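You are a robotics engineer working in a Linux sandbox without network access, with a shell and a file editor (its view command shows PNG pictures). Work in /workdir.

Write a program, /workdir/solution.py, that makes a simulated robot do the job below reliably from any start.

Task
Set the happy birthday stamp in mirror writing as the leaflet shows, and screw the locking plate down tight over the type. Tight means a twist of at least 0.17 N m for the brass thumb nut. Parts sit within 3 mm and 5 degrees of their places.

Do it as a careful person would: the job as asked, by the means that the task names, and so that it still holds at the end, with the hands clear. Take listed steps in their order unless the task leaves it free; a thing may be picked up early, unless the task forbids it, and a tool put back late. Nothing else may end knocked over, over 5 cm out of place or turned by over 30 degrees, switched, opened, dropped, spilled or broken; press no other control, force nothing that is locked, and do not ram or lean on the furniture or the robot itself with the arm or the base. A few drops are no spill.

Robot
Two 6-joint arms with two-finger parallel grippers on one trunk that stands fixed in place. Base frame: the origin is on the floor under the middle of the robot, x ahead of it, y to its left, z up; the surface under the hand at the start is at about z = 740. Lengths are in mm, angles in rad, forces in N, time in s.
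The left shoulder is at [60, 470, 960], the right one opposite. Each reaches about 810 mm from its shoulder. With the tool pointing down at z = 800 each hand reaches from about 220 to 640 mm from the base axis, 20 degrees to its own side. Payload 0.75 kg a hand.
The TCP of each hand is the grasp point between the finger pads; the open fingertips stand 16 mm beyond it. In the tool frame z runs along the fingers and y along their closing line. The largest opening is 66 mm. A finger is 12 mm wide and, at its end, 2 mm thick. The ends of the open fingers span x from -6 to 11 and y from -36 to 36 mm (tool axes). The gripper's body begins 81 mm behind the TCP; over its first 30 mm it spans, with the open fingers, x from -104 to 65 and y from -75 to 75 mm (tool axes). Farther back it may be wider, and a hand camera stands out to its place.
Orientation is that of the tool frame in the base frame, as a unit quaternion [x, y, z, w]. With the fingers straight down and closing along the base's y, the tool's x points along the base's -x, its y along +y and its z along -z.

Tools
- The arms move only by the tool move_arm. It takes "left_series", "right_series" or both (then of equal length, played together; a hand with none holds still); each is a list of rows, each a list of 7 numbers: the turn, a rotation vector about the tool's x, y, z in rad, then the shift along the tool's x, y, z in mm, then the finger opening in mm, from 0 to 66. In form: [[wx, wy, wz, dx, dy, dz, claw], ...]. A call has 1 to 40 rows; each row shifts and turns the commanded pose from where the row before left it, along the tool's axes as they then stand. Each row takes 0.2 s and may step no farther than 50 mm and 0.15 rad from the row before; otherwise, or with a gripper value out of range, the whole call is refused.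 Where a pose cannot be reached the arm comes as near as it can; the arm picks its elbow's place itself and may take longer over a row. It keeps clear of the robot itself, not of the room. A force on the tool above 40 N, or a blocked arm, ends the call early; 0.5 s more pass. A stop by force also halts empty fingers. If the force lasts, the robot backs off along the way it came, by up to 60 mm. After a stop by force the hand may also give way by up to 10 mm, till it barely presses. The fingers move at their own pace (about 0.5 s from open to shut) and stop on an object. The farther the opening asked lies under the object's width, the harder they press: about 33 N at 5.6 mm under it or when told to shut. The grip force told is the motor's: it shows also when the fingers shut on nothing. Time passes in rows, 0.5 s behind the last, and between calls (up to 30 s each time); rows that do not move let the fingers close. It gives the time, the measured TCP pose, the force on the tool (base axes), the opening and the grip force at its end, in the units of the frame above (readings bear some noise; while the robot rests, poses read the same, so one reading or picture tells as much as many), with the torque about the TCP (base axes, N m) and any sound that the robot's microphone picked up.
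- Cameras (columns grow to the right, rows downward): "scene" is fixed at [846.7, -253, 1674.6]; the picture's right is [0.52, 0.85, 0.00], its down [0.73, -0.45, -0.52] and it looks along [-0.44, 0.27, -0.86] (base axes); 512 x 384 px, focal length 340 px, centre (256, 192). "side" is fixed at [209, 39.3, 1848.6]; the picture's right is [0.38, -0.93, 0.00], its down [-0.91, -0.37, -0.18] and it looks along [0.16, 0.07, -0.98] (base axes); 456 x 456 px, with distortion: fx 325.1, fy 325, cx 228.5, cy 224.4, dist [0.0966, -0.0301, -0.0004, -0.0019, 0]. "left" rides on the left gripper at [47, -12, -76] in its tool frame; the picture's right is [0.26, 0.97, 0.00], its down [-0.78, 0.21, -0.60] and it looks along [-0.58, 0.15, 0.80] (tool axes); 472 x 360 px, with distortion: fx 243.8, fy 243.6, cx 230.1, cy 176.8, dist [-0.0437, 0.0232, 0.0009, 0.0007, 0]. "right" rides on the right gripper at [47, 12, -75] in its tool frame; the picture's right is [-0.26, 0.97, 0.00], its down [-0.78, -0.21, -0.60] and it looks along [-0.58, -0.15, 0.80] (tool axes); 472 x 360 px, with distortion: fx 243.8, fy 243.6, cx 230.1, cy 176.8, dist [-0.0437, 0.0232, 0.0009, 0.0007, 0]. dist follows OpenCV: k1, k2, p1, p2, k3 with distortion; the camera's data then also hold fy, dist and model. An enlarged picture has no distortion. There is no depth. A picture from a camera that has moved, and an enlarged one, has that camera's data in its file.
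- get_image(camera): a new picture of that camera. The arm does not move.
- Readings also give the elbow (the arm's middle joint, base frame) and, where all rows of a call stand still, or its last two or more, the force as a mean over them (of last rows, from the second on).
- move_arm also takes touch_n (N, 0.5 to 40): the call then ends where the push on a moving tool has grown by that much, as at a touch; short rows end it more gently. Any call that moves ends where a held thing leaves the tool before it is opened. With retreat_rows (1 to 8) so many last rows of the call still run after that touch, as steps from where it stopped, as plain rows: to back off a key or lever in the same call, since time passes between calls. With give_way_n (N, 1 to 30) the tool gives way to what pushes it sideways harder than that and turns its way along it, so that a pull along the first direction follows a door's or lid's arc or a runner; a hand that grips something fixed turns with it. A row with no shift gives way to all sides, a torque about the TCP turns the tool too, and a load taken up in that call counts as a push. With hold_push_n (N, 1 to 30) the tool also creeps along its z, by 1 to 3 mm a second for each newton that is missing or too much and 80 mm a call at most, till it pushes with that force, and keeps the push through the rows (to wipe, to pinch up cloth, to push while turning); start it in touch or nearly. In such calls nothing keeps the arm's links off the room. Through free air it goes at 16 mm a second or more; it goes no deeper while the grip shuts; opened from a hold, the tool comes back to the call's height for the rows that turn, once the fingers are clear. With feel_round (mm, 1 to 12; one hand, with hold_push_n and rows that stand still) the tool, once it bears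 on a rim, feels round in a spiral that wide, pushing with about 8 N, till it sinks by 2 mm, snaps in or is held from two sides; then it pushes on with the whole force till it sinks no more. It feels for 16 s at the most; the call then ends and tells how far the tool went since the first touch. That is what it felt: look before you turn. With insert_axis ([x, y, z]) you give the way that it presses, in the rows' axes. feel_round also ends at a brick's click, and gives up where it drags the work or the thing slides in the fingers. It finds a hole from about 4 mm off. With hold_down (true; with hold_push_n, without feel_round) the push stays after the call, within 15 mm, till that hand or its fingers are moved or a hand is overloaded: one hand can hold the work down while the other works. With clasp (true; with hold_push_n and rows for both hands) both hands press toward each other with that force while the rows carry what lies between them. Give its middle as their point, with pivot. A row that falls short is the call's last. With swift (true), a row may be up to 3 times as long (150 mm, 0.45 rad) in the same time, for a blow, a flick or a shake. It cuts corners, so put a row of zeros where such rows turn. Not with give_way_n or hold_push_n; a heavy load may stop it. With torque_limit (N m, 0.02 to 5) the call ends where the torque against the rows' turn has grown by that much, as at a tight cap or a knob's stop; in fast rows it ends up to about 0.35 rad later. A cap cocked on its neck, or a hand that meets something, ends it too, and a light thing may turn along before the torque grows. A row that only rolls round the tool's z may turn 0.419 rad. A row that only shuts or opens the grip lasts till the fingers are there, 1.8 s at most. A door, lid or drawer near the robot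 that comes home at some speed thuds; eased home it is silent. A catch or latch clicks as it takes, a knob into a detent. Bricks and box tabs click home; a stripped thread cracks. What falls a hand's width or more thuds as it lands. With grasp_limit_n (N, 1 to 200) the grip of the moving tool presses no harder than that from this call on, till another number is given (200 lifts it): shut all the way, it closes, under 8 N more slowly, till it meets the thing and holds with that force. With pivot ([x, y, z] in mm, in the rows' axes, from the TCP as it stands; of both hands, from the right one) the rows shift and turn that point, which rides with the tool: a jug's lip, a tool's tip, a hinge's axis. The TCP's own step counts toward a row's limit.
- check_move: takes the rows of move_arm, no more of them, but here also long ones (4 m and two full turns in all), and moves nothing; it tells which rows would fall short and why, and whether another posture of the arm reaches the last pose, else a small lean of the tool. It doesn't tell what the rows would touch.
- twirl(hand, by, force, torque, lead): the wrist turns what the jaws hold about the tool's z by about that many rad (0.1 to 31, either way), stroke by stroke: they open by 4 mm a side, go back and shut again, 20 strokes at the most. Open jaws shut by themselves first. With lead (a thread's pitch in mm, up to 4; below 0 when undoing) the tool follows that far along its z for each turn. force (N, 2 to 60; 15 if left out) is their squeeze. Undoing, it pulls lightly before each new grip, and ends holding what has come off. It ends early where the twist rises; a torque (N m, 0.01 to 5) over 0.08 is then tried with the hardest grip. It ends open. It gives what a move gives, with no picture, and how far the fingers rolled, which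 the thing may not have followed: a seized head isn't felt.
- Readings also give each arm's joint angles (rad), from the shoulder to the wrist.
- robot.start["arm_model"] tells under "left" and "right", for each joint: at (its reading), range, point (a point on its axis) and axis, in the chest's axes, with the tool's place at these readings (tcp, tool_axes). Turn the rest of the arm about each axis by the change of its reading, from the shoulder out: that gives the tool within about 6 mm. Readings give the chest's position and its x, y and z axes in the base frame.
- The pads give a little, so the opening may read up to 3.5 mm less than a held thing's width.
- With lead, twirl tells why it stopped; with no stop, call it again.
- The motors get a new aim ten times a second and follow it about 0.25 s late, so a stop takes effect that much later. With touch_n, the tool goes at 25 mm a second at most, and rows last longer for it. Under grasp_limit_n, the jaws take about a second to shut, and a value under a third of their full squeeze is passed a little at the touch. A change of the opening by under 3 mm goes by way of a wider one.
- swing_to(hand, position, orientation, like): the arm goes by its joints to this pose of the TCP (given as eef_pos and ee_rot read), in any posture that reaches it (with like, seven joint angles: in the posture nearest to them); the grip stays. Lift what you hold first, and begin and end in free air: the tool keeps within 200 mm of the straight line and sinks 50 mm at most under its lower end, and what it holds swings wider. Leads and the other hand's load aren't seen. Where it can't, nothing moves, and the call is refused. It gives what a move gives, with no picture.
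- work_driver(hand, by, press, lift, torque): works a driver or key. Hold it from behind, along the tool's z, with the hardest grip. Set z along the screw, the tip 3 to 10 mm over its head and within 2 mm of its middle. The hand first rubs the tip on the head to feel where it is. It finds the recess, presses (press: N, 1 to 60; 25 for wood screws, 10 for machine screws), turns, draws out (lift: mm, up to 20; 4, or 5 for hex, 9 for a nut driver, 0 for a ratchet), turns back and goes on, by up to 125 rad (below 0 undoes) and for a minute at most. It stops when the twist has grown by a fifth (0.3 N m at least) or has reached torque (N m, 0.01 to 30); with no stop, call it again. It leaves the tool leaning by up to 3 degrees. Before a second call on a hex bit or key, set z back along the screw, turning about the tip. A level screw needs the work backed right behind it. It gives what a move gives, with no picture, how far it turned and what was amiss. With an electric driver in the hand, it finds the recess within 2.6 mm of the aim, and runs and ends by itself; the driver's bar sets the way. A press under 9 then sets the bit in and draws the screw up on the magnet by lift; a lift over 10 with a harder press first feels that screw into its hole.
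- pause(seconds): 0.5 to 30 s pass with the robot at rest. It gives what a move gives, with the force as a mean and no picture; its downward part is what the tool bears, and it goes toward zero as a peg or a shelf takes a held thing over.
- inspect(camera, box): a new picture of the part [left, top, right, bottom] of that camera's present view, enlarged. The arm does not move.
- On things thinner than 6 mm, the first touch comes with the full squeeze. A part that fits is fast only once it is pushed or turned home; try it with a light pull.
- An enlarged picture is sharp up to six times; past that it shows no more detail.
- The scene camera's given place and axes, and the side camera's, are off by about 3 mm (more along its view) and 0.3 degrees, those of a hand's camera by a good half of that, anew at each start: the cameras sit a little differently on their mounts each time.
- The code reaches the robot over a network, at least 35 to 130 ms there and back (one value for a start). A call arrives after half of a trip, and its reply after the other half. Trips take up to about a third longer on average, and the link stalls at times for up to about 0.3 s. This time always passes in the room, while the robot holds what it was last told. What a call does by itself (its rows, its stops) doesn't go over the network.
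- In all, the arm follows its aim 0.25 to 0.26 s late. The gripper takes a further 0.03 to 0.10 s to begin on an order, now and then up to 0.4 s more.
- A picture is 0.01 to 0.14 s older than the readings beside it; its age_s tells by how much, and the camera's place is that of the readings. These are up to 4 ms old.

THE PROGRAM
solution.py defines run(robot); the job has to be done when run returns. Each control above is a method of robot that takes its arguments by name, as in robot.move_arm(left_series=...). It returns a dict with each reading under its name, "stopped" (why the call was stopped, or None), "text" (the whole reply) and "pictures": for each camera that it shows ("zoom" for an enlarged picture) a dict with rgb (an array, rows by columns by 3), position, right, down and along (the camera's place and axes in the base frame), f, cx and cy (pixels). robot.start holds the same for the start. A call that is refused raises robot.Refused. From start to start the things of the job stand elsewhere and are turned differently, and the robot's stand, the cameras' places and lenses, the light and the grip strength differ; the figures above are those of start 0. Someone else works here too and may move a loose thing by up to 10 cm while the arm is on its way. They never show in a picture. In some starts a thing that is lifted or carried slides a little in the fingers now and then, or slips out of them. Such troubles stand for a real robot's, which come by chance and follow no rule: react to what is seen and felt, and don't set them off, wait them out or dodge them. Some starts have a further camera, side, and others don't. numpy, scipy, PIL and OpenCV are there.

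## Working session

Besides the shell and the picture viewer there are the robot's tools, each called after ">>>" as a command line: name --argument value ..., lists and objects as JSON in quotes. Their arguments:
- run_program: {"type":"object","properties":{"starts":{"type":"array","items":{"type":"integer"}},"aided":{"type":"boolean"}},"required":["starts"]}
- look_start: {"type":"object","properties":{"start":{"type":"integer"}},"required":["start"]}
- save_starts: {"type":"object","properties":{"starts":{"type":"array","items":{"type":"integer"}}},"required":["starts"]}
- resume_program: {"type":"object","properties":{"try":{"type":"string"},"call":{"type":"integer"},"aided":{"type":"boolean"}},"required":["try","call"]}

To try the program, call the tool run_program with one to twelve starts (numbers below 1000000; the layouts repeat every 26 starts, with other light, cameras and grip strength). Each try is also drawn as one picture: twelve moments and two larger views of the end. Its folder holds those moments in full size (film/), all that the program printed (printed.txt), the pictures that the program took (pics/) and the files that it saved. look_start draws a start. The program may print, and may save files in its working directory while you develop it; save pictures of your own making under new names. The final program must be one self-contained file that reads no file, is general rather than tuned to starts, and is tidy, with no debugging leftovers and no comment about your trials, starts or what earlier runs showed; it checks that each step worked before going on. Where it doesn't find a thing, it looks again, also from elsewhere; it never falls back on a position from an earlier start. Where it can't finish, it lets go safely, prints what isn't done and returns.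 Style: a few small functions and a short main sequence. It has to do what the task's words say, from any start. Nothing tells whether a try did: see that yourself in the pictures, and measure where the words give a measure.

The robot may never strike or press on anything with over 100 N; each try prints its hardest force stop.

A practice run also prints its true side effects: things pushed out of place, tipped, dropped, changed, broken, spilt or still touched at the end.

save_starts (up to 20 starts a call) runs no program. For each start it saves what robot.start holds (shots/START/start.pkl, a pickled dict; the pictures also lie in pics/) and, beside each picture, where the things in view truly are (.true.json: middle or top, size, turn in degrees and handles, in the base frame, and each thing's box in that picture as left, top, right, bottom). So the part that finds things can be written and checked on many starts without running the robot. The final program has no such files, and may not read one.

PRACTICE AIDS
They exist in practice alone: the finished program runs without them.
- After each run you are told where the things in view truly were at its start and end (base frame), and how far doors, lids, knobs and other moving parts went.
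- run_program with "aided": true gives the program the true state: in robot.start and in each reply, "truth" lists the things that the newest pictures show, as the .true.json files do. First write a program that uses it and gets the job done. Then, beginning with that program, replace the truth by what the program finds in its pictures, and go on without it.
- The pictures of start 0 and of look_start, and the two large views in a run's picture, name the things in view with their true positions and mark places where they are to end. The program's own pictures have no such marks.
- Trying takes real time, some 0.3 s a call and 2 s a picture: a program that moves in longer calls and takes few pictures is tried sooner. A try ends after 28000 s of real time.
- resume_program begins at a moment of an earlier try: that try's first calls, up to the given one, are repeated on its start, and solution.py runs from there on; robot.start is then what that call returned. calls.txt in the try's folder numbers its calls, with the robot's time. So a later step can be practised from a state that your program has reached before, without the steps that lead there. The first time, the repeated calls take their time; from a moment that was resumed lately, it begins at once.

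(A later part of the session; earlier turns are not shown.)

```bash
cd /workdir && cat src/c_things.py src/d_arm.py
```

```text
# ---------------------------------------------------------------- the things

TABLE, BOARD = 740, 749
FLOOR, RIM, PLATE_SEAT, NUT_SEAT, STUD_TOP = 12, 17, 19, 23, 38        # heights in the holder
LEAST, FIRM = 0.26, 0.31        # N m as the wrist reads them, friction included: tight if held for long, or if held at all
LEAFLET_STEPS = [["leaf", "flower", "H", "A", "P"], ["P", "Y", "flower", "leaf"], ["B", "I", "R", "T"], ["H", "D", "A", "Y"]]
POCKETS = [((n - 1) * 8.4 - i * 16.8, y) for n, y in ((9, 16.8), (8, -16.8)) for i in range(n)]
STUDS = (112, -112)
STROKES = {
    "P": [[(4, -5), (4, 5), (-1.5, 5), (-3.5, 3.7), (-3.5, 0.7), (-1.5, -0.5), (4, -0.5)]],
    "Y": [[(-4, 5), (0, -0.2), (4, 5)], [(0, -0.2), (0, -5)]],
    "B": [[(-1.5, 0.3), (-4, -1.3), (-4, -3.4), (-2, -5), (4, -5), (4, 5), (-1.5, 5), (-3.2, 3.6), (-3.2, 1.5), (-1.5, 0.3),
           (4, 0.3)]],
    "I": [[(-2.6, 5), (2.6, 5)], [(0, 5), (0, -5)], [(-2.6, -5), (2.6, -5)]],
    "H": [[(-4, -5), (-4, 5)], [(4, -5), (4, 5)], [(-4, 0), (4, 0)]],
    "A": [[(-4.1, -5), (0, 5), (4.1, -5)], [(-2.7, -2), (2.7, -2)]],
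    "R": [[(4, -5), (4, 5), (-1.5, 5), (-3.5, 3.7), (-3.5, 0.8), (-1.5, -0.4), (4, -0.4)], [(-0.3, -0.5), (-4, -5)]],
    "T": [[(-4, 5), (4, 5)], [(0, 5), (0, -5)]],
    "D": [[(4, -5), (4, 5), (-0.5, 5), (-4, 2.3), (-4, -2.3), (-0.5, -5), (4, -5)]],
    "leaf": [[(x * (1 - y * y / 25), y) for y in range(-5, 6)] for x in (-2.6, -1.2, 1.2, 2.6)],
    "flower": [[(x, y)] + [(x + u, y + v) for u, v, _ in circle(1, 0)] for x, y, _ in circle(3.5, 0, n=12)[1::2] + [(0, 0, 0)]]}
INKS = {"flower": (0.5, -1, 0.4), "leaf": (-1, 0.7, -0.1)}        # how their colours stand out, in log RGB
SYMMETRIC = ("H", "I", "leaf", "flower")

TYPE_BOXES = np.array([[(-6.9, -10.85, 0), (6.9, 10.85, 5.9)], [(-6.9, -7.4, 5.9), (6.9, 7.4, 29.6)],
                       [(-6.1, -6.6, 29.6), (6.1, 6.6, 31.6)]])
TYPE_LINES = box_lines(TYPE_BOXES[1]) + rectangle(-6.1, 6.1, -6.6, 6.6, 31.6)
TYPE = Shape(box_lines(TYPE_BOXES[0]) + TYPE_LINES, TYPE_BOXES, 1.5)
NUT_PARTS = [(6.8, 0, 4), (12, 4, 14)]        # hub and disc: radius, bottom, top
NUT = Shape([line for radius, z in [(3.9, 0), (6.8, 0), (12, 4), (12, 14), (3.9, 14)] for line in loop(circle(radius, z, n=int(3.4 * radius)))]
            + [line for radius, low, high in NUT_PARTS for line in zip(circle(radius, low, n=24), circle(radius, high, n=24))],
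            [[(-x, -y, low), (x, y, high)] for radius, low, high in NUT_PARTS for x, y, _ in circle(radius, 0, n=24)[1:6]], 2.5, is_round=True)
PLATE_TOP = (rectangle(-126, 126, -29, 29, 4) + rectangle(-76, 76, -29, 29, 4)[1::2]
             + [((-76, y, 4), (76, y, 4)) for y in (-24.9, -8.7, 8.7, 24.9)])
PLATE_BOXES = np.array([[(-126, -29, 0), (-76.2, 29, 4)], [(76.2, -29, 0), (126, 29, 4)], [(-126, -8.7, 0), (126, 8.7, 4)],
                        [(-126, 24.9, 0), (126, 29, 4)], [(-126, -29, 0), (126, -24.9, 4)]])
PLATE = Shape(PLATE_TOP + rectangle(-126, 126, -29, 29, 0) + [line for x in STUDS for line in loop(circle(3.9, 4, x, 8))],
              PLATE_BOXES, (5, 3, 3))
WORK_BOARD = Shape(rectangle(-160, 160, -340, 340, 0), [[(-160, -340, -9), (160, 340, 0)]], 8)
LEAFLET = Shape(rectangle(0, 297, -210, 210, 0) + rectangle(197, 229, 73, 194, 0) + rectangle(27, 60, -195, -73, 0)
                + rectangle(104, 140, 83, 200, 0), [[(0, -210, -3), (297, 210, 0)]], 6)


def stamp_with(parts):
    """The holder with the parts that are in it. The few edges across its length are marked more densely."""
    lines = rectangle(-127, 127, -34.6, 34.6, RIM)[1:]
    boxes = [[(-127, -34.6, 0), (127, 34.6, RIM)]] + [[(x - 3, -3, RIM), (x + 3, 3, STUD_TOP)] for x in STUDS]
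    stripe, free = rectangle(-99.2, 99.2, -34, -29.8, RIM + 0.5), set(POCKETS)
    for part in parts:
        place = part.pose[:3, 3]
        boxes += list(part.shape.boxes + place)
        free = {pocket for pocket in free if norm(place[:2] - pocket) > 1}
        lines += [line + place for line in (PLATE_TOP if part.shape is PLATE else TYPE_LINES)]
    signed = [(b, a) for y in (16.8, -16.8) for a, b in rectangle(-127, 127, y - 11.6, y + 11.6, RIM)[::2]]
    signed += [(b, a) for x, y in sorted(free) for a, b in rectangle(x - 7.65, x + 7.65, y - 11.6, y + 11.6, RIM)[1::2]]
    return Shape(lines, boxes, (7, 3, 6), signed + stripe + stripe[1::2] * 4)


HOLDER = stamp_with([])


# ---------------------------------------------------------------- the arms

JOINTS = [0, 1, 3, 4, 5, 6]
LINKS = np.array([(0, 0, 0), (59.55, 0, 300), (0, 0, 300), (0, 0, 0), (0, 0, 0), (0, 0, 199.7)])
SAG = np.array([0, 4.1, 3, 12, 8, 0]) * 1e-5           # rad per mm of the hand's lever
STRAIGHTEST = 0.375                                    # the least elbow reading that the arm follows well
FRICTION = np.array([4.7, 11.6, 6.7, 1.3, 1.2, 6.5]) * 1e-3


def quaternion(pose):
    vector = untwist(pose)[3:]
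    return [*map(float, vector * np.sinc(norm(vector) / 2 / np.pi) / 2), float(np.cos(norm(vector) / 2))]


class Arm:
    """One arm. Poses are true ones: `offset` and `mount` hold what calibration found."""

    def __init__(self, robot, name):
        model = robot.start["arm_model"][name]
        self.robot, self.name, self.side = robot, name, 1 if name == "right" else -1
        self.shoulder = np.add(model["point"][1], np.round(robot.start["chest position"]))
        self.limits = np.array(model["range"])[JOINTS].T
        self.offset, self.way, self.claw, self.parked = np.zeros(6), np.zeros(6), 66, False
        self.read(robot.start)
        self.aim, self.lens = self.joints, robot.start["pictures"][name]
        self.mount = self.nominal_mount = inv(self.pose) @ camera_pose(self.lens)
        self.normal = np.tile(np.eye(2) * 2, (6, 1, 1))
        self.moment = 2 * np.c_[SAG * 300, FRICTION]

    def read(self, reply):
        self.joints = np.array(reply[self.name + "_joint angles"])[JOINTS]
        self.gap, self.pose = reply[self.name + "_finger_gap"], self.chain(self.joints + self.offset)[0]
        self.torque = -self.chain(self.joints)[0][:3, 2] @ reply[self.name + "_wrist_torque"]
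        return reply

    def chain(self, joints):
        """The tool's pose, and each joint's axis and place."""
        turn, place, axes, places = np.eye(3), self.shoulder, [], []
        for angle, axis, link in zip(joints, (Z * self.side, Y, Y, Z * self.side, Y, Z * self.side), LINKS):
            axes.append(turn @ axis)
            places.append(place)
            turn = turn @ rot(axis * angle)
            place = place + turn @ link
        return frame(turn, place), np.array(axes), np.array(places)

    def solutions(self, poses):
        """The joint readings for many tool poses, and the room left: mm of reach, or centiradians of a joint."""
        wrist, upper = poses[:, :3, 3] - LINKS[5, 2] * poses[:, :3, 2] - self.shoulder, norm(LINKS[1])
        span, crook = norm(wrist, axis=1), np.arctan2(LINKS[1, 0], LINKS[1, 2])
        reach = norm(upper * Z + rot(Y * (STRAIGHTEST + self.offset[2] - crook)) @ LINKS[2])
        waist, bend = np.arctan2(wrist[:, 1], wrist[:, 0]), np.arccos((np.minimum(span, reach) ** 2 - upper ** 2 - 9e4) / (600 * upper))
        lift = np.arccos(wrist[:, 2] / span) - np.arctan2(300 * np.sin(bend), upper + 300 * np.cos(bend))
        hand = Rotation.from_euler("ZY", np.c_[waist, lift + bend]).inv().as_matrix() @ poses[:, :3, :3]
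        joints = np.c_[self.side * waist, lift - crook, bend + crook, self.side * np.arctan2(hand[:, 1, 2], hand[:, 0, 2]),
                       np.arccos(hand[:, 2, 2]), self.side * np.arctan2(hand[:, 2, 1], -hand[:, 2, 0])] - self.offset
        angles = np.c_[joints - self.limits[0], self.limits[1] - joints, 1.8 - abs(joints[:, 3]), joints[:, 4] - 0.25]
        return joints, np.c_[reach - span, span - 130, 100 * angles - 3].min(1)

    def solve(self, pose, margin=1):
        joints, room = self.solutions(pose[None])
        return joints[0] if room[0] > margin else None

    def drag(self, joints):
        """What pulls each joint off its aim: the hand's lever and the way it last turned."""
        pose, axes, places = self.chain(joints)
        return np.c_[np.cross(axes, apply(pose, -110 * Z) - places)[:, 2] / 300, self.way]

    def gains(self):
        return np.linalg.solve(self.normal, self.moment[..., None])[..., 0]

    def play(self, aims, claw=None, **options):
        """Sends joint aims as rows, one row each unless it is too long."""
        self.claw, self.parked, rows = self.claw if claw is None else float(claw), False, []
        for start, end in zip([self.aim, *aims], aims):
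            step = untwist(inv(self.chain(start)[0]) @ self.chain(end)[0])
            n = 1 + int(max(norm(step[:3]) / 48, norm(step[3:]) / (0.145 if any((end - start)[:5]) else 0.41)))
            rows += [[*(np.r_[step[3:], rot(-step[3:] * k / n) @ step[:3]] / n).round(7).tolist(), self.claw] for k in range(n)]
        self.aim = aims[-1]
        for i in range(0, len(rows), 40):
            reply = self.read(self.robot.move_arm(**{self.name + "_series": rows[i:i + 40]}, **options))
            if reply["stopped"]:
                say("stopped", reply["stopped"])
                self.way = np.zeros(6)
                self.aim = self.joints + (self.drag(self.joints) * self.gains()).sum(1)
                self.resync()
                break
        return reply

    def follow(self, path, claw=None, pace=40, **options):
        """Goes through joint readings, easing out, with aims that allow for sag and friction."""
        path = np.array([self.joints, *path])
        fine = np.concatenate([np.linspace(a, b, 4, endpoint=False) for a, b in zip(path, path[1:])] + [path[-1:]])
        poses = [self.chain(joints)[0] for joints in fine]
        steps = np.array([untwist(inv(a) @ b) for a, b in zip(poses, poses[1:])])
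        rows = np.r_[0, np.cumsum(np.maximum(norm(steps[:, :3], axis=1) / pace, norm(steps[:, 3:], axis=1) / 0.125))]
        ease = min(1, rows[-1]) * np.array([0.4, 0.1, 0])
        marks = np.r_[np.linspace(0, max(rows[-1] - 1, 0), int(np.ceil(rows[-1])))[1:], rows[-1] - ease]
        gains, anchor, aims = self.gains(), self.joints.copy(), []
        for joints in np.array([np.interp(marks, rows, column) for column in fine.T]).T:
            turning = abs(joints - anchor) > 0.002
            self.way[turning], anchor[turning] = np.sign(joints - anchor)[turning], joints[turning]
            if not aims:
                aims.append(self.joints + (self.drag(self.joints) * gains).sum(1))
            aims.append(joints + (self.drag(joints) * gains).sum(1))
        reply = self.play(aims, claw, **options)
        if not reply["stopped"] and pace >= 40 and abs(self.joints - path[-1]).max() > 0.022:
            say("resync", (self.joints - path[-1]) * 1e3)
            self.resync()
        elif not reply["stopped"] and pace >= 40:
            drag = self.drag(self.joints) * (abs(path[-1] - path[-2]) > 0.01)[:, None]
            self.normal += drag[:, :, None] * drag[:, None]
            self.moment += drag * (self.aim - self.joints)[:, None]
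        return reply

    def straight(self, start, end):
        """Joint readings along the straight line between two tool poses, as far as it is in reach."""
        step = untwist(inv(start) @ end)
        n = 1 + int(max(norm(step[:3]) / 12, norm(step[3:]) / 0.1))
        joints, room = self.solutions(np.array([start @ twist(step * k / n) for k in range(1, n + 1)]))
        return list(joints[room > -8]) or [self.joints]

    def line(self, pose, claw=None, pace=15, **options):
        return self.follow(self.straight(self.pose, pose), claw, pace, **options)

    def rates(self, point):
        """How a point on the tool shifts and turns with each joint."""
        _, axes, places = self.chain(self.joints + self.offset)
        return np.c_[np.cross(axes, point - places), axes].T

    def trim(self, point, step, turn=0.0, sink=0.0):
        """Joint changes that move a point on the tool sideways and turn it, by the wrist, and sink it, by the shoulder."""
        rates, change = self.rates(point), np.zeros(6)
        change[1] = -sink / rates[2, 1]
        change[3:] = np.linalg.solve(rates[[0, 1, 5], 3:], np.r_[step[:2], turn] - rates[[0, 1, 5], 1] * change[1])
        return np.clip(change, -0.08, 0.08)

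    def nudge(self, change, rows=1):
        """Turns joints by small amounts, against their friction, and leaves them all at ease so that none creeps on."""
        friction, way = self.gains()[:, 1], np.sign(change) * (abs(change) > 0.001)
        start, self.way = self.aim - self.way * friction, np.zeros(6)
        pushed = np.linspace(start, start + change, rows + 1)[1:] + way * friction
        return self.play([*pushed, pushed[-1], start + change])

    def wiggle_down(self, point, miss, turn, depth, radius, sway):
        """Moves a point on the tool by `miss`, then presses it `depth` deeper while the wrist circles for the opening."""
        start = self.aim + self.trim(point, miss, turn, -miss[2])
        start[1] += (1 - self.way[1]) * self.gains()[1, 1]
        self.way[1], sink, aims = 1, self.trim(point, 0 * X, 0, depth), [(self.aim + start) / 2, start]
        for k in range(15):
            size, share = min(1, (k + 2) / 8, (14 - k) / 2), np.full(6, k / 14)
            share[1] = min(1, (k + 1) * 1.7 / depth)
            aims.append(start + sink * share + size * self.trim(point, rot(Z * k * 1.05) @ X * radius, sway * np.sin(k * 1.7)))
        return self.play(aims)

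    def rolled(self):
        return self.aim[5] * self.side

    def roll(self, angle, step, claw, **options):
        """Sets the fingers, then turns the last joint alone to `angle`, counted clockwise from above."""
        change = (angle - self.rolled()) * self.side
        turns = np.linspace(0, change, 1 + int(np.ceil(abs(change) / step)))
        return self.play([self.aim + np.eye(6)[5] * turn for turn in turns], claw, **options)

    def resync(self):
        """Sets the commanded pose anew, as rows only tell its changes."""
        pose, like = self.chain(self.aim)[0], np.insert(self.aim, 2, 0).tolist()
        with contextlib.suppress(self.robot.Refused):
            self.read(self.robot.swing_to(hand=self.name, position=pose[:3, 3].tolist(), orientation=quaternion(pose), like=like))

    def grip(self, claw, **options):
        return self.play([self.aim] * 2, claw, **options)

    def look(self, point, zoom):
        """An enlarged picture round a point, with the fingers masked."""
        camera = self.pose @ self.mount
        reply = self.robot.inspect(camera=self.name, box=zoom_box(self.lens, camera, point, zoom))
        view = View(reply["pictures"]["zoom"], camera)
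        for side, part in itertools.product((1, -1), FINGER):
            view.hide(apply(self.pose, (part + Y * (self.gap / 2 + 0.3)) * [1, side, 1]))
        return view

    def vantage(self, point, distance, yaw=0.0, slant=0):
        """The steepest pose in reach, from `slant` degrees on, from which the camera sees a point above the fingers."""
        home = np.cross(Z, self.shoulder - point)
        for lean in rad(np.arange(slant, 70, 5)):
            turn = rot(home / norm(home) * lean) @ rot(Z * yaw) @ np.array([Y, X, -Z])
            pose = frame(turn, point) @ shift(0, 0, -distance) @ spin(-0.4 * X) @ inv(self.mount)
            if self.solve(pose, 8) is not None:
                return pose
        return None

    def home(self):
        return frame(DOWN, self.shoulder + [200, -40 * self.side, 40])
```

```bash
cd /workdir && cat src/e_calib.py src/f_find.py src/g_world.py
```

```text
# ---------------------------------------------------------------- the large things, and calibration on the holder

def fixed_views(robot, point, width):
    """Enlarged pictures of the fixed cameras, about `width` mm wide at the point."""
    views = []
    for name in sorted(set(robot.start["pictures"]) & {"scene", "side"}):
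        picture = robot.start["pictures"][name]
        pose = camera_pose(picture)
        zoom = picture["rgb"].shape[0] * norm(pose[:3, 3] - point) / picture["f"] / width
        views.append(View(robot.inspect(camera=name, box=zoom_box(picture, pose, point, zoom))["pictures"]["zoom"], pose))
    return views


def anywhere(shape, view, middle, yaws, reach, base=np.eye(4)):
    """A large thing up to `reach` mm from `middle`, at one of the yaws: fit and pose."""
    poses = [shift(*middle) @ spin(Z * yaw) @ base for yaw in rad(yaws)]
    half = reach + np.ptp(shape.corners, axis=0).max() / 2
    above = view.from_above(apply(poses[0], shape.middle), half, 230 / half)
    poses = search(shape, above, poses, int(reach * 230 / half), 2.6, 6)
    if shape.signed.any():
        poses = [p @ spin(Z * turn) @ shift(8.4 * k, 0, 0) for p in poses for turn in (0, np.pi) for k in range(-2, 3)]
        poses = search(shape, above, poses, 3, 1.5, 10)
    return best(fit(shape, view, pose, (6, 6, 1.5, 0.01, 0.01, 0.05), (4, 3, 2)) for pose in poses)


def level(pose, height):
    return shift(*pose[:2, 3], height) @ spin(Z * heading(pose))


def holder_near(view, guess, rough):
    """The holder where it is expected; `rough` if the arm is not calibrated yet."""
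    sight = guess[:3, 3] - view.pose[:3, 3]
    poses = [shift(*sight * k) @ guess @ spin(Z * yaw) for k in ((-0.06, -0.03, 0, 0.03, 0.06) if rough else (0,))
             for yaw in rad(np.arange(-10, 10.1, 1.25) if rough else (-1.5, 0, 1.5))]
    found = best(fit(HOLDER, view, p) for p in search(HOLDER, view, poses, 60 if rough else 16, 3, 6 if rough else 2))
    if found[1] is None or not rough:
        return found
    return best([found] + [fit(HOLDER, view, found[1] @ shift(x, 0, 0)) for x in (-16.8, 16.8)])


def adjust(arms, sightings, guess):
    """Joint offsets, camera mounts and the holder's place that explain all sightings of the holder."""
    spread = np.r_[np.tile([0.05] * 6 + [1.5] * 3 + [0.004] * 3, 2), 7, 7, 0.015]

    def unpack(x):
        x = x * spread
        for arm, part in zip(arms, x[:24].reshape(2, 12)):
            arm.offset, arm.mount = part[:6], arm.nominal_mount @ twist(part[6:])
            arm.pose = arm.chain(arm.joints + arm.offset)[0]
        return guess @ shift(*x[24:26], 0) @ spin(Z * x[26])

    def misfit(x):
        back = inv(unpack(x))
        return np.concatenate([x, *(untwist(back @ arm.chain(joints + arm.offset)[0] @ arm.mount @ seen)
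                                    / [0.8, 0.8, 1.2, 0.015, 0.006, 0.005] for arm, joints, seen in sightings)])

    result = least_squares(misfit, np.zeros(27), loss="soft_l1", f_scale=2, ftol=1e-4)
    STATE["resid"] = result.fun[27:].reshape(-1, 6)
    return unpack(result.x)


def calibrate(arms, guess):
    """Looks at the holder from several sides with each hand. Gives the holder's pose."""
    holder, sightings = guess, []
    for arm in arms:
        count = 0
        for yaw, distance in ((0, 230), (0.3, 180), (1.5, 170), (2.9, 190), (-0.6, 150), (-1.7, 170), (-2.8, 190), (0.8, 240)):
            middle = apply(holder, Z * RIM)
            pose = arm.vantage(middle, distance, heading(holder) % np.pi - np.pi / 2 + yaw * arm.side)
            if pose is None or count == 6:
                continue
            arm.follow([arm.solve(pose)])
            view = arm.look(middle, distance / 160)
            score, seen = holder_near(view, holder, count < 2)
            note("cal", view, [(HOLDER, seen)], score)
            if score > 0.35:
                sightings.append((arm, arm.joints, inv(view.pose) @ seen))
                holder, count = adjust(arms, sightings, guess), count + 1
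        arm.follow([arm.solve(arm.home())])
        arm.parked = True
    return holder


# ---------------------------------------------------------------- finding and reading the small parts

def turns(tilts, span, step):
    return [rot(Z * yaw) @ rot(rad(tilt)) for tilt in tilts for yaw in rad(np.arange(0, span, step))]


ATTITUDES = [  # the likeliest first: shape, orientations, how firmly these are known
    (TYPE, turns([0 * X], 180, 10), 0.02), (NUT, turns([0 * X, 180 * X], 1, 1), 0.02), (TYPE, turns([90 * Y, 98 * X], 360, 10), 0.02),
    (NUT, turns([90 * X], 360, 10), 0.02), (NUT, turns([k * X for k in (25, 50, 70, 120, 150)], 360, 20), 0.2),
    (TYPE, turns([k * axis for k in (25, 50, 72) for axis in (X, Y)], 360, 12), 0.2),
    (TYPE, turns([k * axis for k in (115, 135, 157) for axis in (X, Y)], 360, 12) + turns([180 * X], 180, 10), 0.2)]


def sharpened(image):
    return cv2.GaussianBlur(image, (0, 0), 1) - 0.8 * cv2.GaussianBlur(image, (0, 0), 7)


def glyph_image(name):
    image = np.zeros((201, 201), "u1")
    cv2.polylines(image, [np.round(np.array(line) * 15 + 100).astype("i4") for line in STROKES[name]], False, 255, 23)
    return sharpened(cv2.resize(image, (67, 67), interpolation=cv2.INTER_AREA).astype("f4"))[4:-4, 4:-4]


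GLYPHS = {name: glyph_image(name) for name in STROKES}


def read_glyph(view, pose, names=STROKES):
    """How surely a type's face is read (0 to 1), its name, and its pose turned so that the glyph is upright."""
    steps, sight = np.arange(-34, 35) / 5.06, apply(inv(pose), view.pose[:3, 3]) - 33 * Z
    pixels = view.project(apply(pose, np.dstack([*np.meshgrid(steps, steps), np.full((69, 69), 32.5)])))
    if sight[2] < 0.35 * norm(sight) or view.clear(pixels.reshape(-1, 2)).mean() < 0.9:
        return 0, None, pose
    face, found = np.log(sample(view.rgb, pixels) + np.float32(10)), []
    for name in names:
        ink = sharpened(face @ np.float32(INKS.get(name, (-0.3, -0.3, -0.3))))
        found += [(cv2.matchTemplate(np.rot90(ink, k).copy(), GLYPHS[name], cv2.TM_CCOEFF_NORMED).max(), name, k)
                  for k in range(2 if name in SYMMETRIC else 4)]
    score, name, k = max(found)
    return score, name, pose @ spin(Z * k * np.pi / 2)


def likeness(shape, view, pose):
    """How surely a picture shows a type or nut at a pose. A face that can be read counts as much as clear edges."""
    score = support(shape, view, pose)
    if shape is TYPE and score > 0.15 and read_glyph(view, pose)[0] > 0.62:
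        return max(score, 0.4 + score / 2)
    return score + 0.05 * (shape is NUT and pose[2, 2] < -0.9)


def identify(view, pixel, ground):
    """What may lie near a pixel, the best first: fit, shape and pose."""
    found, scale = [], view.focal / apply(inv(view.pose), view.on_level(pixel, ground))[2]
    for shape, orientations, firm in ATTITUDES:
        heights = [ground - ((shape.corners - shape.middle) @ turn[2]).min() for turn in orientations]
        poses = [frame(turn, view.on_level(pixel, height)) @ shift(*-shape.middle) for turn, height in zip(orientations, heights)]
        for pose in search(shape, view, poses, 8 * round(18 * scale / 8), max(3, round(scale * 1.2)), 3):
            pose = fit(shape, view, pose, (8, 8, 6, firm, firm, 0.2))[1]
            found.append((likeness(shape, view, pose) - firm / 4, shape, pose))
        if best(found)[0] > 0.52 and firm < 0.1:
            break
    return sorted(found, key=lambda f: -f[0])


def cross_check(shape, pose, view, witness, ground):
    """Shifts a thing along its line of sight, but not into the `ground`, till a second picture agrees. Gives fit and pose."""
    ray = view.pose[:3, 3] - pose[:3, 3]
    poses = [shift(*ray / ray[2] * up) @ pose for up in range(-24, 41, 2)]
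    poses = [pose for pose in poses if all(corner[2] > ground(corner) - 7 for corner in apply(pose, shape.corners))]
    found = []
    for pose in search(shape, witness, poses, 6, 3, 2):
        for picture in (witness, view, witness):
            pose = fit(shape, picture, pose, (1.5, 1.5, 1.5, 0.06, 0.06, 0.06), (4, 3, 2))[1]
        pose = fit(shape, view, pose, (1, 1, 1, 0.02, 0.02, 0.02), (3, 2))[1]
        scores = [likeness(shape, p, fit(shape, p, pose, (1, 1, 1, 0.01, 0.01, 0.01), (3, 2))[1]) for p in (view, witness)]
        found.append(((min(scores) + np.mean(scores)) / 2, pose))
    return best(found)


# ---------------------------------------------------------------- what lies where

class GaveUp(Exception):
    pass


class Thing:
    def __init__(self, shape, pose, name=None):
        self.shape, self.pose, self.name, self.score = shape, pose, name, 0

    def middle(self):
        return apply(self.pose, self.shape.middle)

    def corners(self):
        return apply(self.pose, self.shape.corners)


class Relief:
    """The height of what stands on the table, on a 1 mm grid: as it is, and widened by 2, 6 and 20 mm."""

    def __init__(self, solids):
        height = np.full((1600, 1100), TABLE, "i2")
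        for corners in sorted(solids, key=lambda corners: corners[:, 2].max()):
            hull = cv2.convexHull(np.round((corners[:, :2] + [0, 800]) * 8).astype("i4"))
            cv2.fillConvexPoly(height, hull, round(corners[:, 2].max()), shift=3)
        self.maps = [cv2.dilate(height, np.ones((2 * margin + 1,) * 2)) for margin in (0, 2, 5, 20)]

    def depth(self, points, margin):
        """How deep the deepest of the points is in it."""
        column, row = np.moveaxis(np.clip(points[..., :2] + [0.5, 800.5], 0, [1099, 1599]).astype(int), -1, 0)
        return (self.maps[margin][row, column] - points[..., 2]).max(-1)


class Bench:
    """All that is known of the work. `things` are the loose parts, `placed` those that are in the holder."""

    def __init__(self, robot):
        self.robot, self.arms = robot, [Arm(robot, name) for name in ("right", "left")]
        self.things, self.placed, self.load, self.stamp, self.known = [], [], None, HOLDER, 0
        self.holder = self.board = self.leaflet = self.battens = self.lost = None

    def place(self, parts):
        self.placed, self.stamp = parts, stamp_with([part for part in parts if part.shape is not NUT])

    def count(self):
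        """How many of the types and nuts are accounted for."""
        return min(sum(thing.shape is not PLATE for thing in self.things + self.placed), len(POCKETS) + len(STUDS))

    def ground(self, point):
        if (abs(apply(inv(self.holder), point)[:2]) < (127, 34)).all():
            return BOARD + (NUT_SEAT if any(part.shape is PLATE for part in self.placed) else RIM)
        return BOARD if (abs(apply(inv(self.board), point)[:2]) < (160, 340)).all() else TABLE

    def relief(self, without=None):
        solids = [corners_of([(0, -700, 0), (190, 700, 850)]), apply(self.board, WORK_BOARD.corners)]
        solids += [apply(self.leaflet, corners_of([(x, -215, 0), (x + 9, 215, 0)])) for x in range(0, 297, 9)]
        solids += [apply(self.battens, corners_of([(x - 6, -44, -8), (x + 6, 44, 0)])) for x in (-90, 90)]
        for thing in [Thing(self.stamp, self.holder)] + [t for t in self.things if t is not without]:
            solids += list(thing.corners().reshape(-1, 8, 3))
        return Relief(solids)

    def park(self, but=None):
        for arm in self.arms:
            if arm is not but and not arm.parked:
                self.fly(arm, arm.home())
                arm.parked = True

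    def travel(self, arm, pose, claw=None):
        """Takes a hand to a pose in free air; the other arm goes home first."""
        self.park(arm)
        return self.fly(arm, pose, claw)

    def fly(self, arm, pose, claw=None):
        """Moves an arm by its joints, lifted over all that is in the way."""
        relief, points, clearance = self.relief(), hand_points(np.array([22.0]), 22)[0], 18
        if self.load and self.load[0] is arm:
            shape = self.load[1].shape
            points = np.r_[points, apply(self.load[1].pose, np.r_[shape.points, shape.corners])]
            clearance = 35 if shape is PLATE else clearance
        end = arm.solutions(pose[None])[0][0]
        path = np.linspace(arm.joints, end, 2 + int(abs(end - arm.joints).max() / 0.08))
        for joints in path:
            for _ in range(4):
                hand = apply(arm.chain(joints + arm.offset)[0], points)
                lack = max(relief.depth(hand, 3) + clearance, BOARD + 45 - hand[:, 2].min())
                joints[1] -= max(lack, 0) / norm(hand[0, :2] - arm.shoulder[:2])
        return arm.follow([*path, end], claw)

    def look_at(self, arm, point, zoom):
        """A hand's picture, in which the holder and what is in it block the sight."""
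        view = arm.look(point, zoom)
        view.blocks = [(self.holder, self.stamp.boxes)]
        return view

    def update(self, thing, view, score, pose):
        score += view.focal / norm(pose[:3, 3] - view.pose[:3, 3]) / 10
        if thing.shape is TYPE:
            sure, name, turned = read_glyph(view, pose)
            if sure > 0.62 and abs(turned[:3, 0] @ pose[:3, 0]) > 0.5:
                thing.name, thing.pose, thing.score = name, turned, score
                return
            if thing.name and pose[:3, 0] @ thing.pose[:3, 0] < 0:
                pose = pose @ spin(Z * np.pi)
        if score > thing.score:
            thing.pose, thing.score = pose @ shift(0, 0, 10) @ spin(X * np.pi) if thing.shape is NUT and pose[2, 2] < 0 else pose, score

    def enter(self, view, pixel, witness=None):
        """Enters the type or nut near a pixel, if there is one and the `witness` picture agrees, and masks it."""
        point = view.on_level(pixel, BOARD + 10)
        sight = view.pose[:3, 3] - point
        if apply(inv(self.board), point)[0] < -215 or sight[2] < 0.45 * norm(sight) or not view.clear(pixel[None])[0]:
            return False
        score, shape, pose = identify(view, pixel, self.ground(point), 18)
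        if score > 0.36 and witness:
            lowest = min(apply(pose, shape.corners), key=lambda corner: corner[2])
            ray, sunk = view.pose[:3, 3] - pose[:3, 3], self.ground(lowest) - lowest[2]
            poses = [shift(*ray / ray[2] * (sunk + up)) @ pose for up in range(-4, 31, 2)]
            poses = [fit(shape, witness, p, (1, 1, 1, 0.03, 0.03, 0.03), (3, 2, 2))[1] for p in search(shape, witness, poses, 4, 3, 3)]
            say("  witness", score, best((support(shape, witness, p), p) for p in poses)[0], apply(inv(self.holder) @ pose, shape.middle), pose[2, 2])
            score, pose = best((support(shape, witness, p), p) for p in poses)
        if score < 0.36 or not witness and self.ground(apply(pose, shape.middle)) > BOARD and read_glyph(view, pose)[0] < 0.62:
            return False
        middle = apply(pose, shape.middle)
        if any(norm(middle - apply(self.holder, part.middle())) < 12 for part in self.placed):
            return False
        near = [t for t in self.things if t.shape is shape and norm((t.middle() - middle)[:2]) < 13]
        if not near:
            near = [Thing(shape, pose, "nut" if shape is NUT else None)]
            self.things += near
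        self.update(near[0], view, score, pose)
        view.cover(shape, pose, 1.2)
        return True

    def observe(self, view):
        """Enters the types and nuts that a picture shows beside the large things."""
        scale, tried = view.focal / norm(view.on_level(view.size / 2, BOARD) - view.pose[:3, 3]), []
        for _ in range(2):
            clear = view.open.copy()
            for shape, pose in [(self.stamp, self.holder), (LEAFLET, self.leaflet @ shift(12, 0, 0)), (PLATE, self.battens)]:
                view.hide(apply(pose, shape.corners * [1.03, 1.1 if shape is not LEAFLET else 1, 1]))
            spots = [spot for spot in view.spots(min(scale, 3))[:12] if all(norm(spot - other) > 3 * scale for other in tried)]
            view.open, tried = clear, tried + spots
            if not sum(self.enter(view, spot) for spot in spots):
                break
        note("observe", view, [(t.shape, t.pose) for t in self.things])

    def view_from_above(self, point, distance, zoom, yaw=0.0, slant=0):
        """A picture of a place by the nearer hand, or None if neither gets there."""
        for arm in sorted(self.arms, key=lambda arm: norm(arm.shoulder - point)):
            pose = arm.vantage(point, distance, yaw, slant)
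            if pose is not None:
                self.travel(arm, pose, None if self.load else 66)
                return self.look_at(arm, point, zoom)
        return None

    def visit(self, point, yaw=0.0):
        view = self.view_from_above(point, 300, 2.4, yaw)
        if view:
            self.observe(view)

    def comb(self, pose, shape):
        """Looks for a part that lies on or against the holder or the plate."""
        for x in (-64, 64):
            point, yaw = apply(pose, (x, 0, 15)), heading(pose) % np.pi - np.pi / 2
            views = [self.view_from_above(point, 230, 2.2, yaw, slant) for slant in (0, 28)]
            if all(views):
                for view, part in itertools.product(views, self.placed):
                    if part.shape is not PLATE:
                        view.cover(part.shape, self.holder @ part.pose, 1.2)
                for u, y in itertools.product(range(x - 56, x + 57, 28), (-42, -14, 14, 42)):
                    self.enter(views[0], views[0].project(apply(pose, (u, y, shape.corners[0, 2] + 15))), views[1])
                for view in views:
                    note("comb", view, [(t.shape, t.pose) for t in self.things])

    def look_round(self, done):
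        """Looks at more and more places, from where a part was last seen outward, until `done()`."""
        lost = np.r_[self.lost[:2], BOARD + 15]
        tiles = sorted(self.tiles(), key=lambda tile: norm(tile - lost))
        looks = [(self.visit, point) for point in [lost] + tiles]
        looks.insert(1 if self.ground(lost) > BOARD else 6, (self.comb, self.holder, HOLDER))
        looks.insert(8, (self.comb, self.battens, PLATE))
        for look, *place in looks + [(self.visit, tile + (45, 60, 0), 1.2) for tile in tiles]:
            if done():
                return
            say("look round", look.__name__)
            look(*place)

    def locate(self, shape, guess, name):
        """Looks from several sides for the holder or the plate, which is no longer where it was."""
        for yaw, span in ((0, 40), (1.2, 180), (-1.2, 180)):
            view = self.view_from_above(np.r_[guess[:2, 3], BOARD + 15], 320, 1.2, yaw)
            if view:
                view.blocks, heights = (view.blocks, (8, 0, PLATE_SEAT, 44)) if shape is PLATE else ([], (0,))
                yaws = np.degrees(heading(guess)) + np.arange(-span, span, 2.5)
                score, seen = best(anywhere(shape, view, np.r_[guess[:2, 3], BOARD + up], yaws, 130) for up in heights)
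                note("locate", view, [(shape, seen)], score)
                say("locate", name, score, deg(seen))
                if score > 0.4:
                    return fit(shape, view, seen, (6, 6, 6, 0.05, 0.05, 0.05))[1]
        raise GaveUp(f"the {name} is not to be seen")

    def tiles(self):
        """Places that cover the table, in an order that is quick to go through."""
        return [apply(self.board, (x, side * y, 15)) for side in (-1, 1) for i, y in enumerate((410, 245, 80))
                for x in (-145, -25, 95, 215)[::(-1) ** i]]
```

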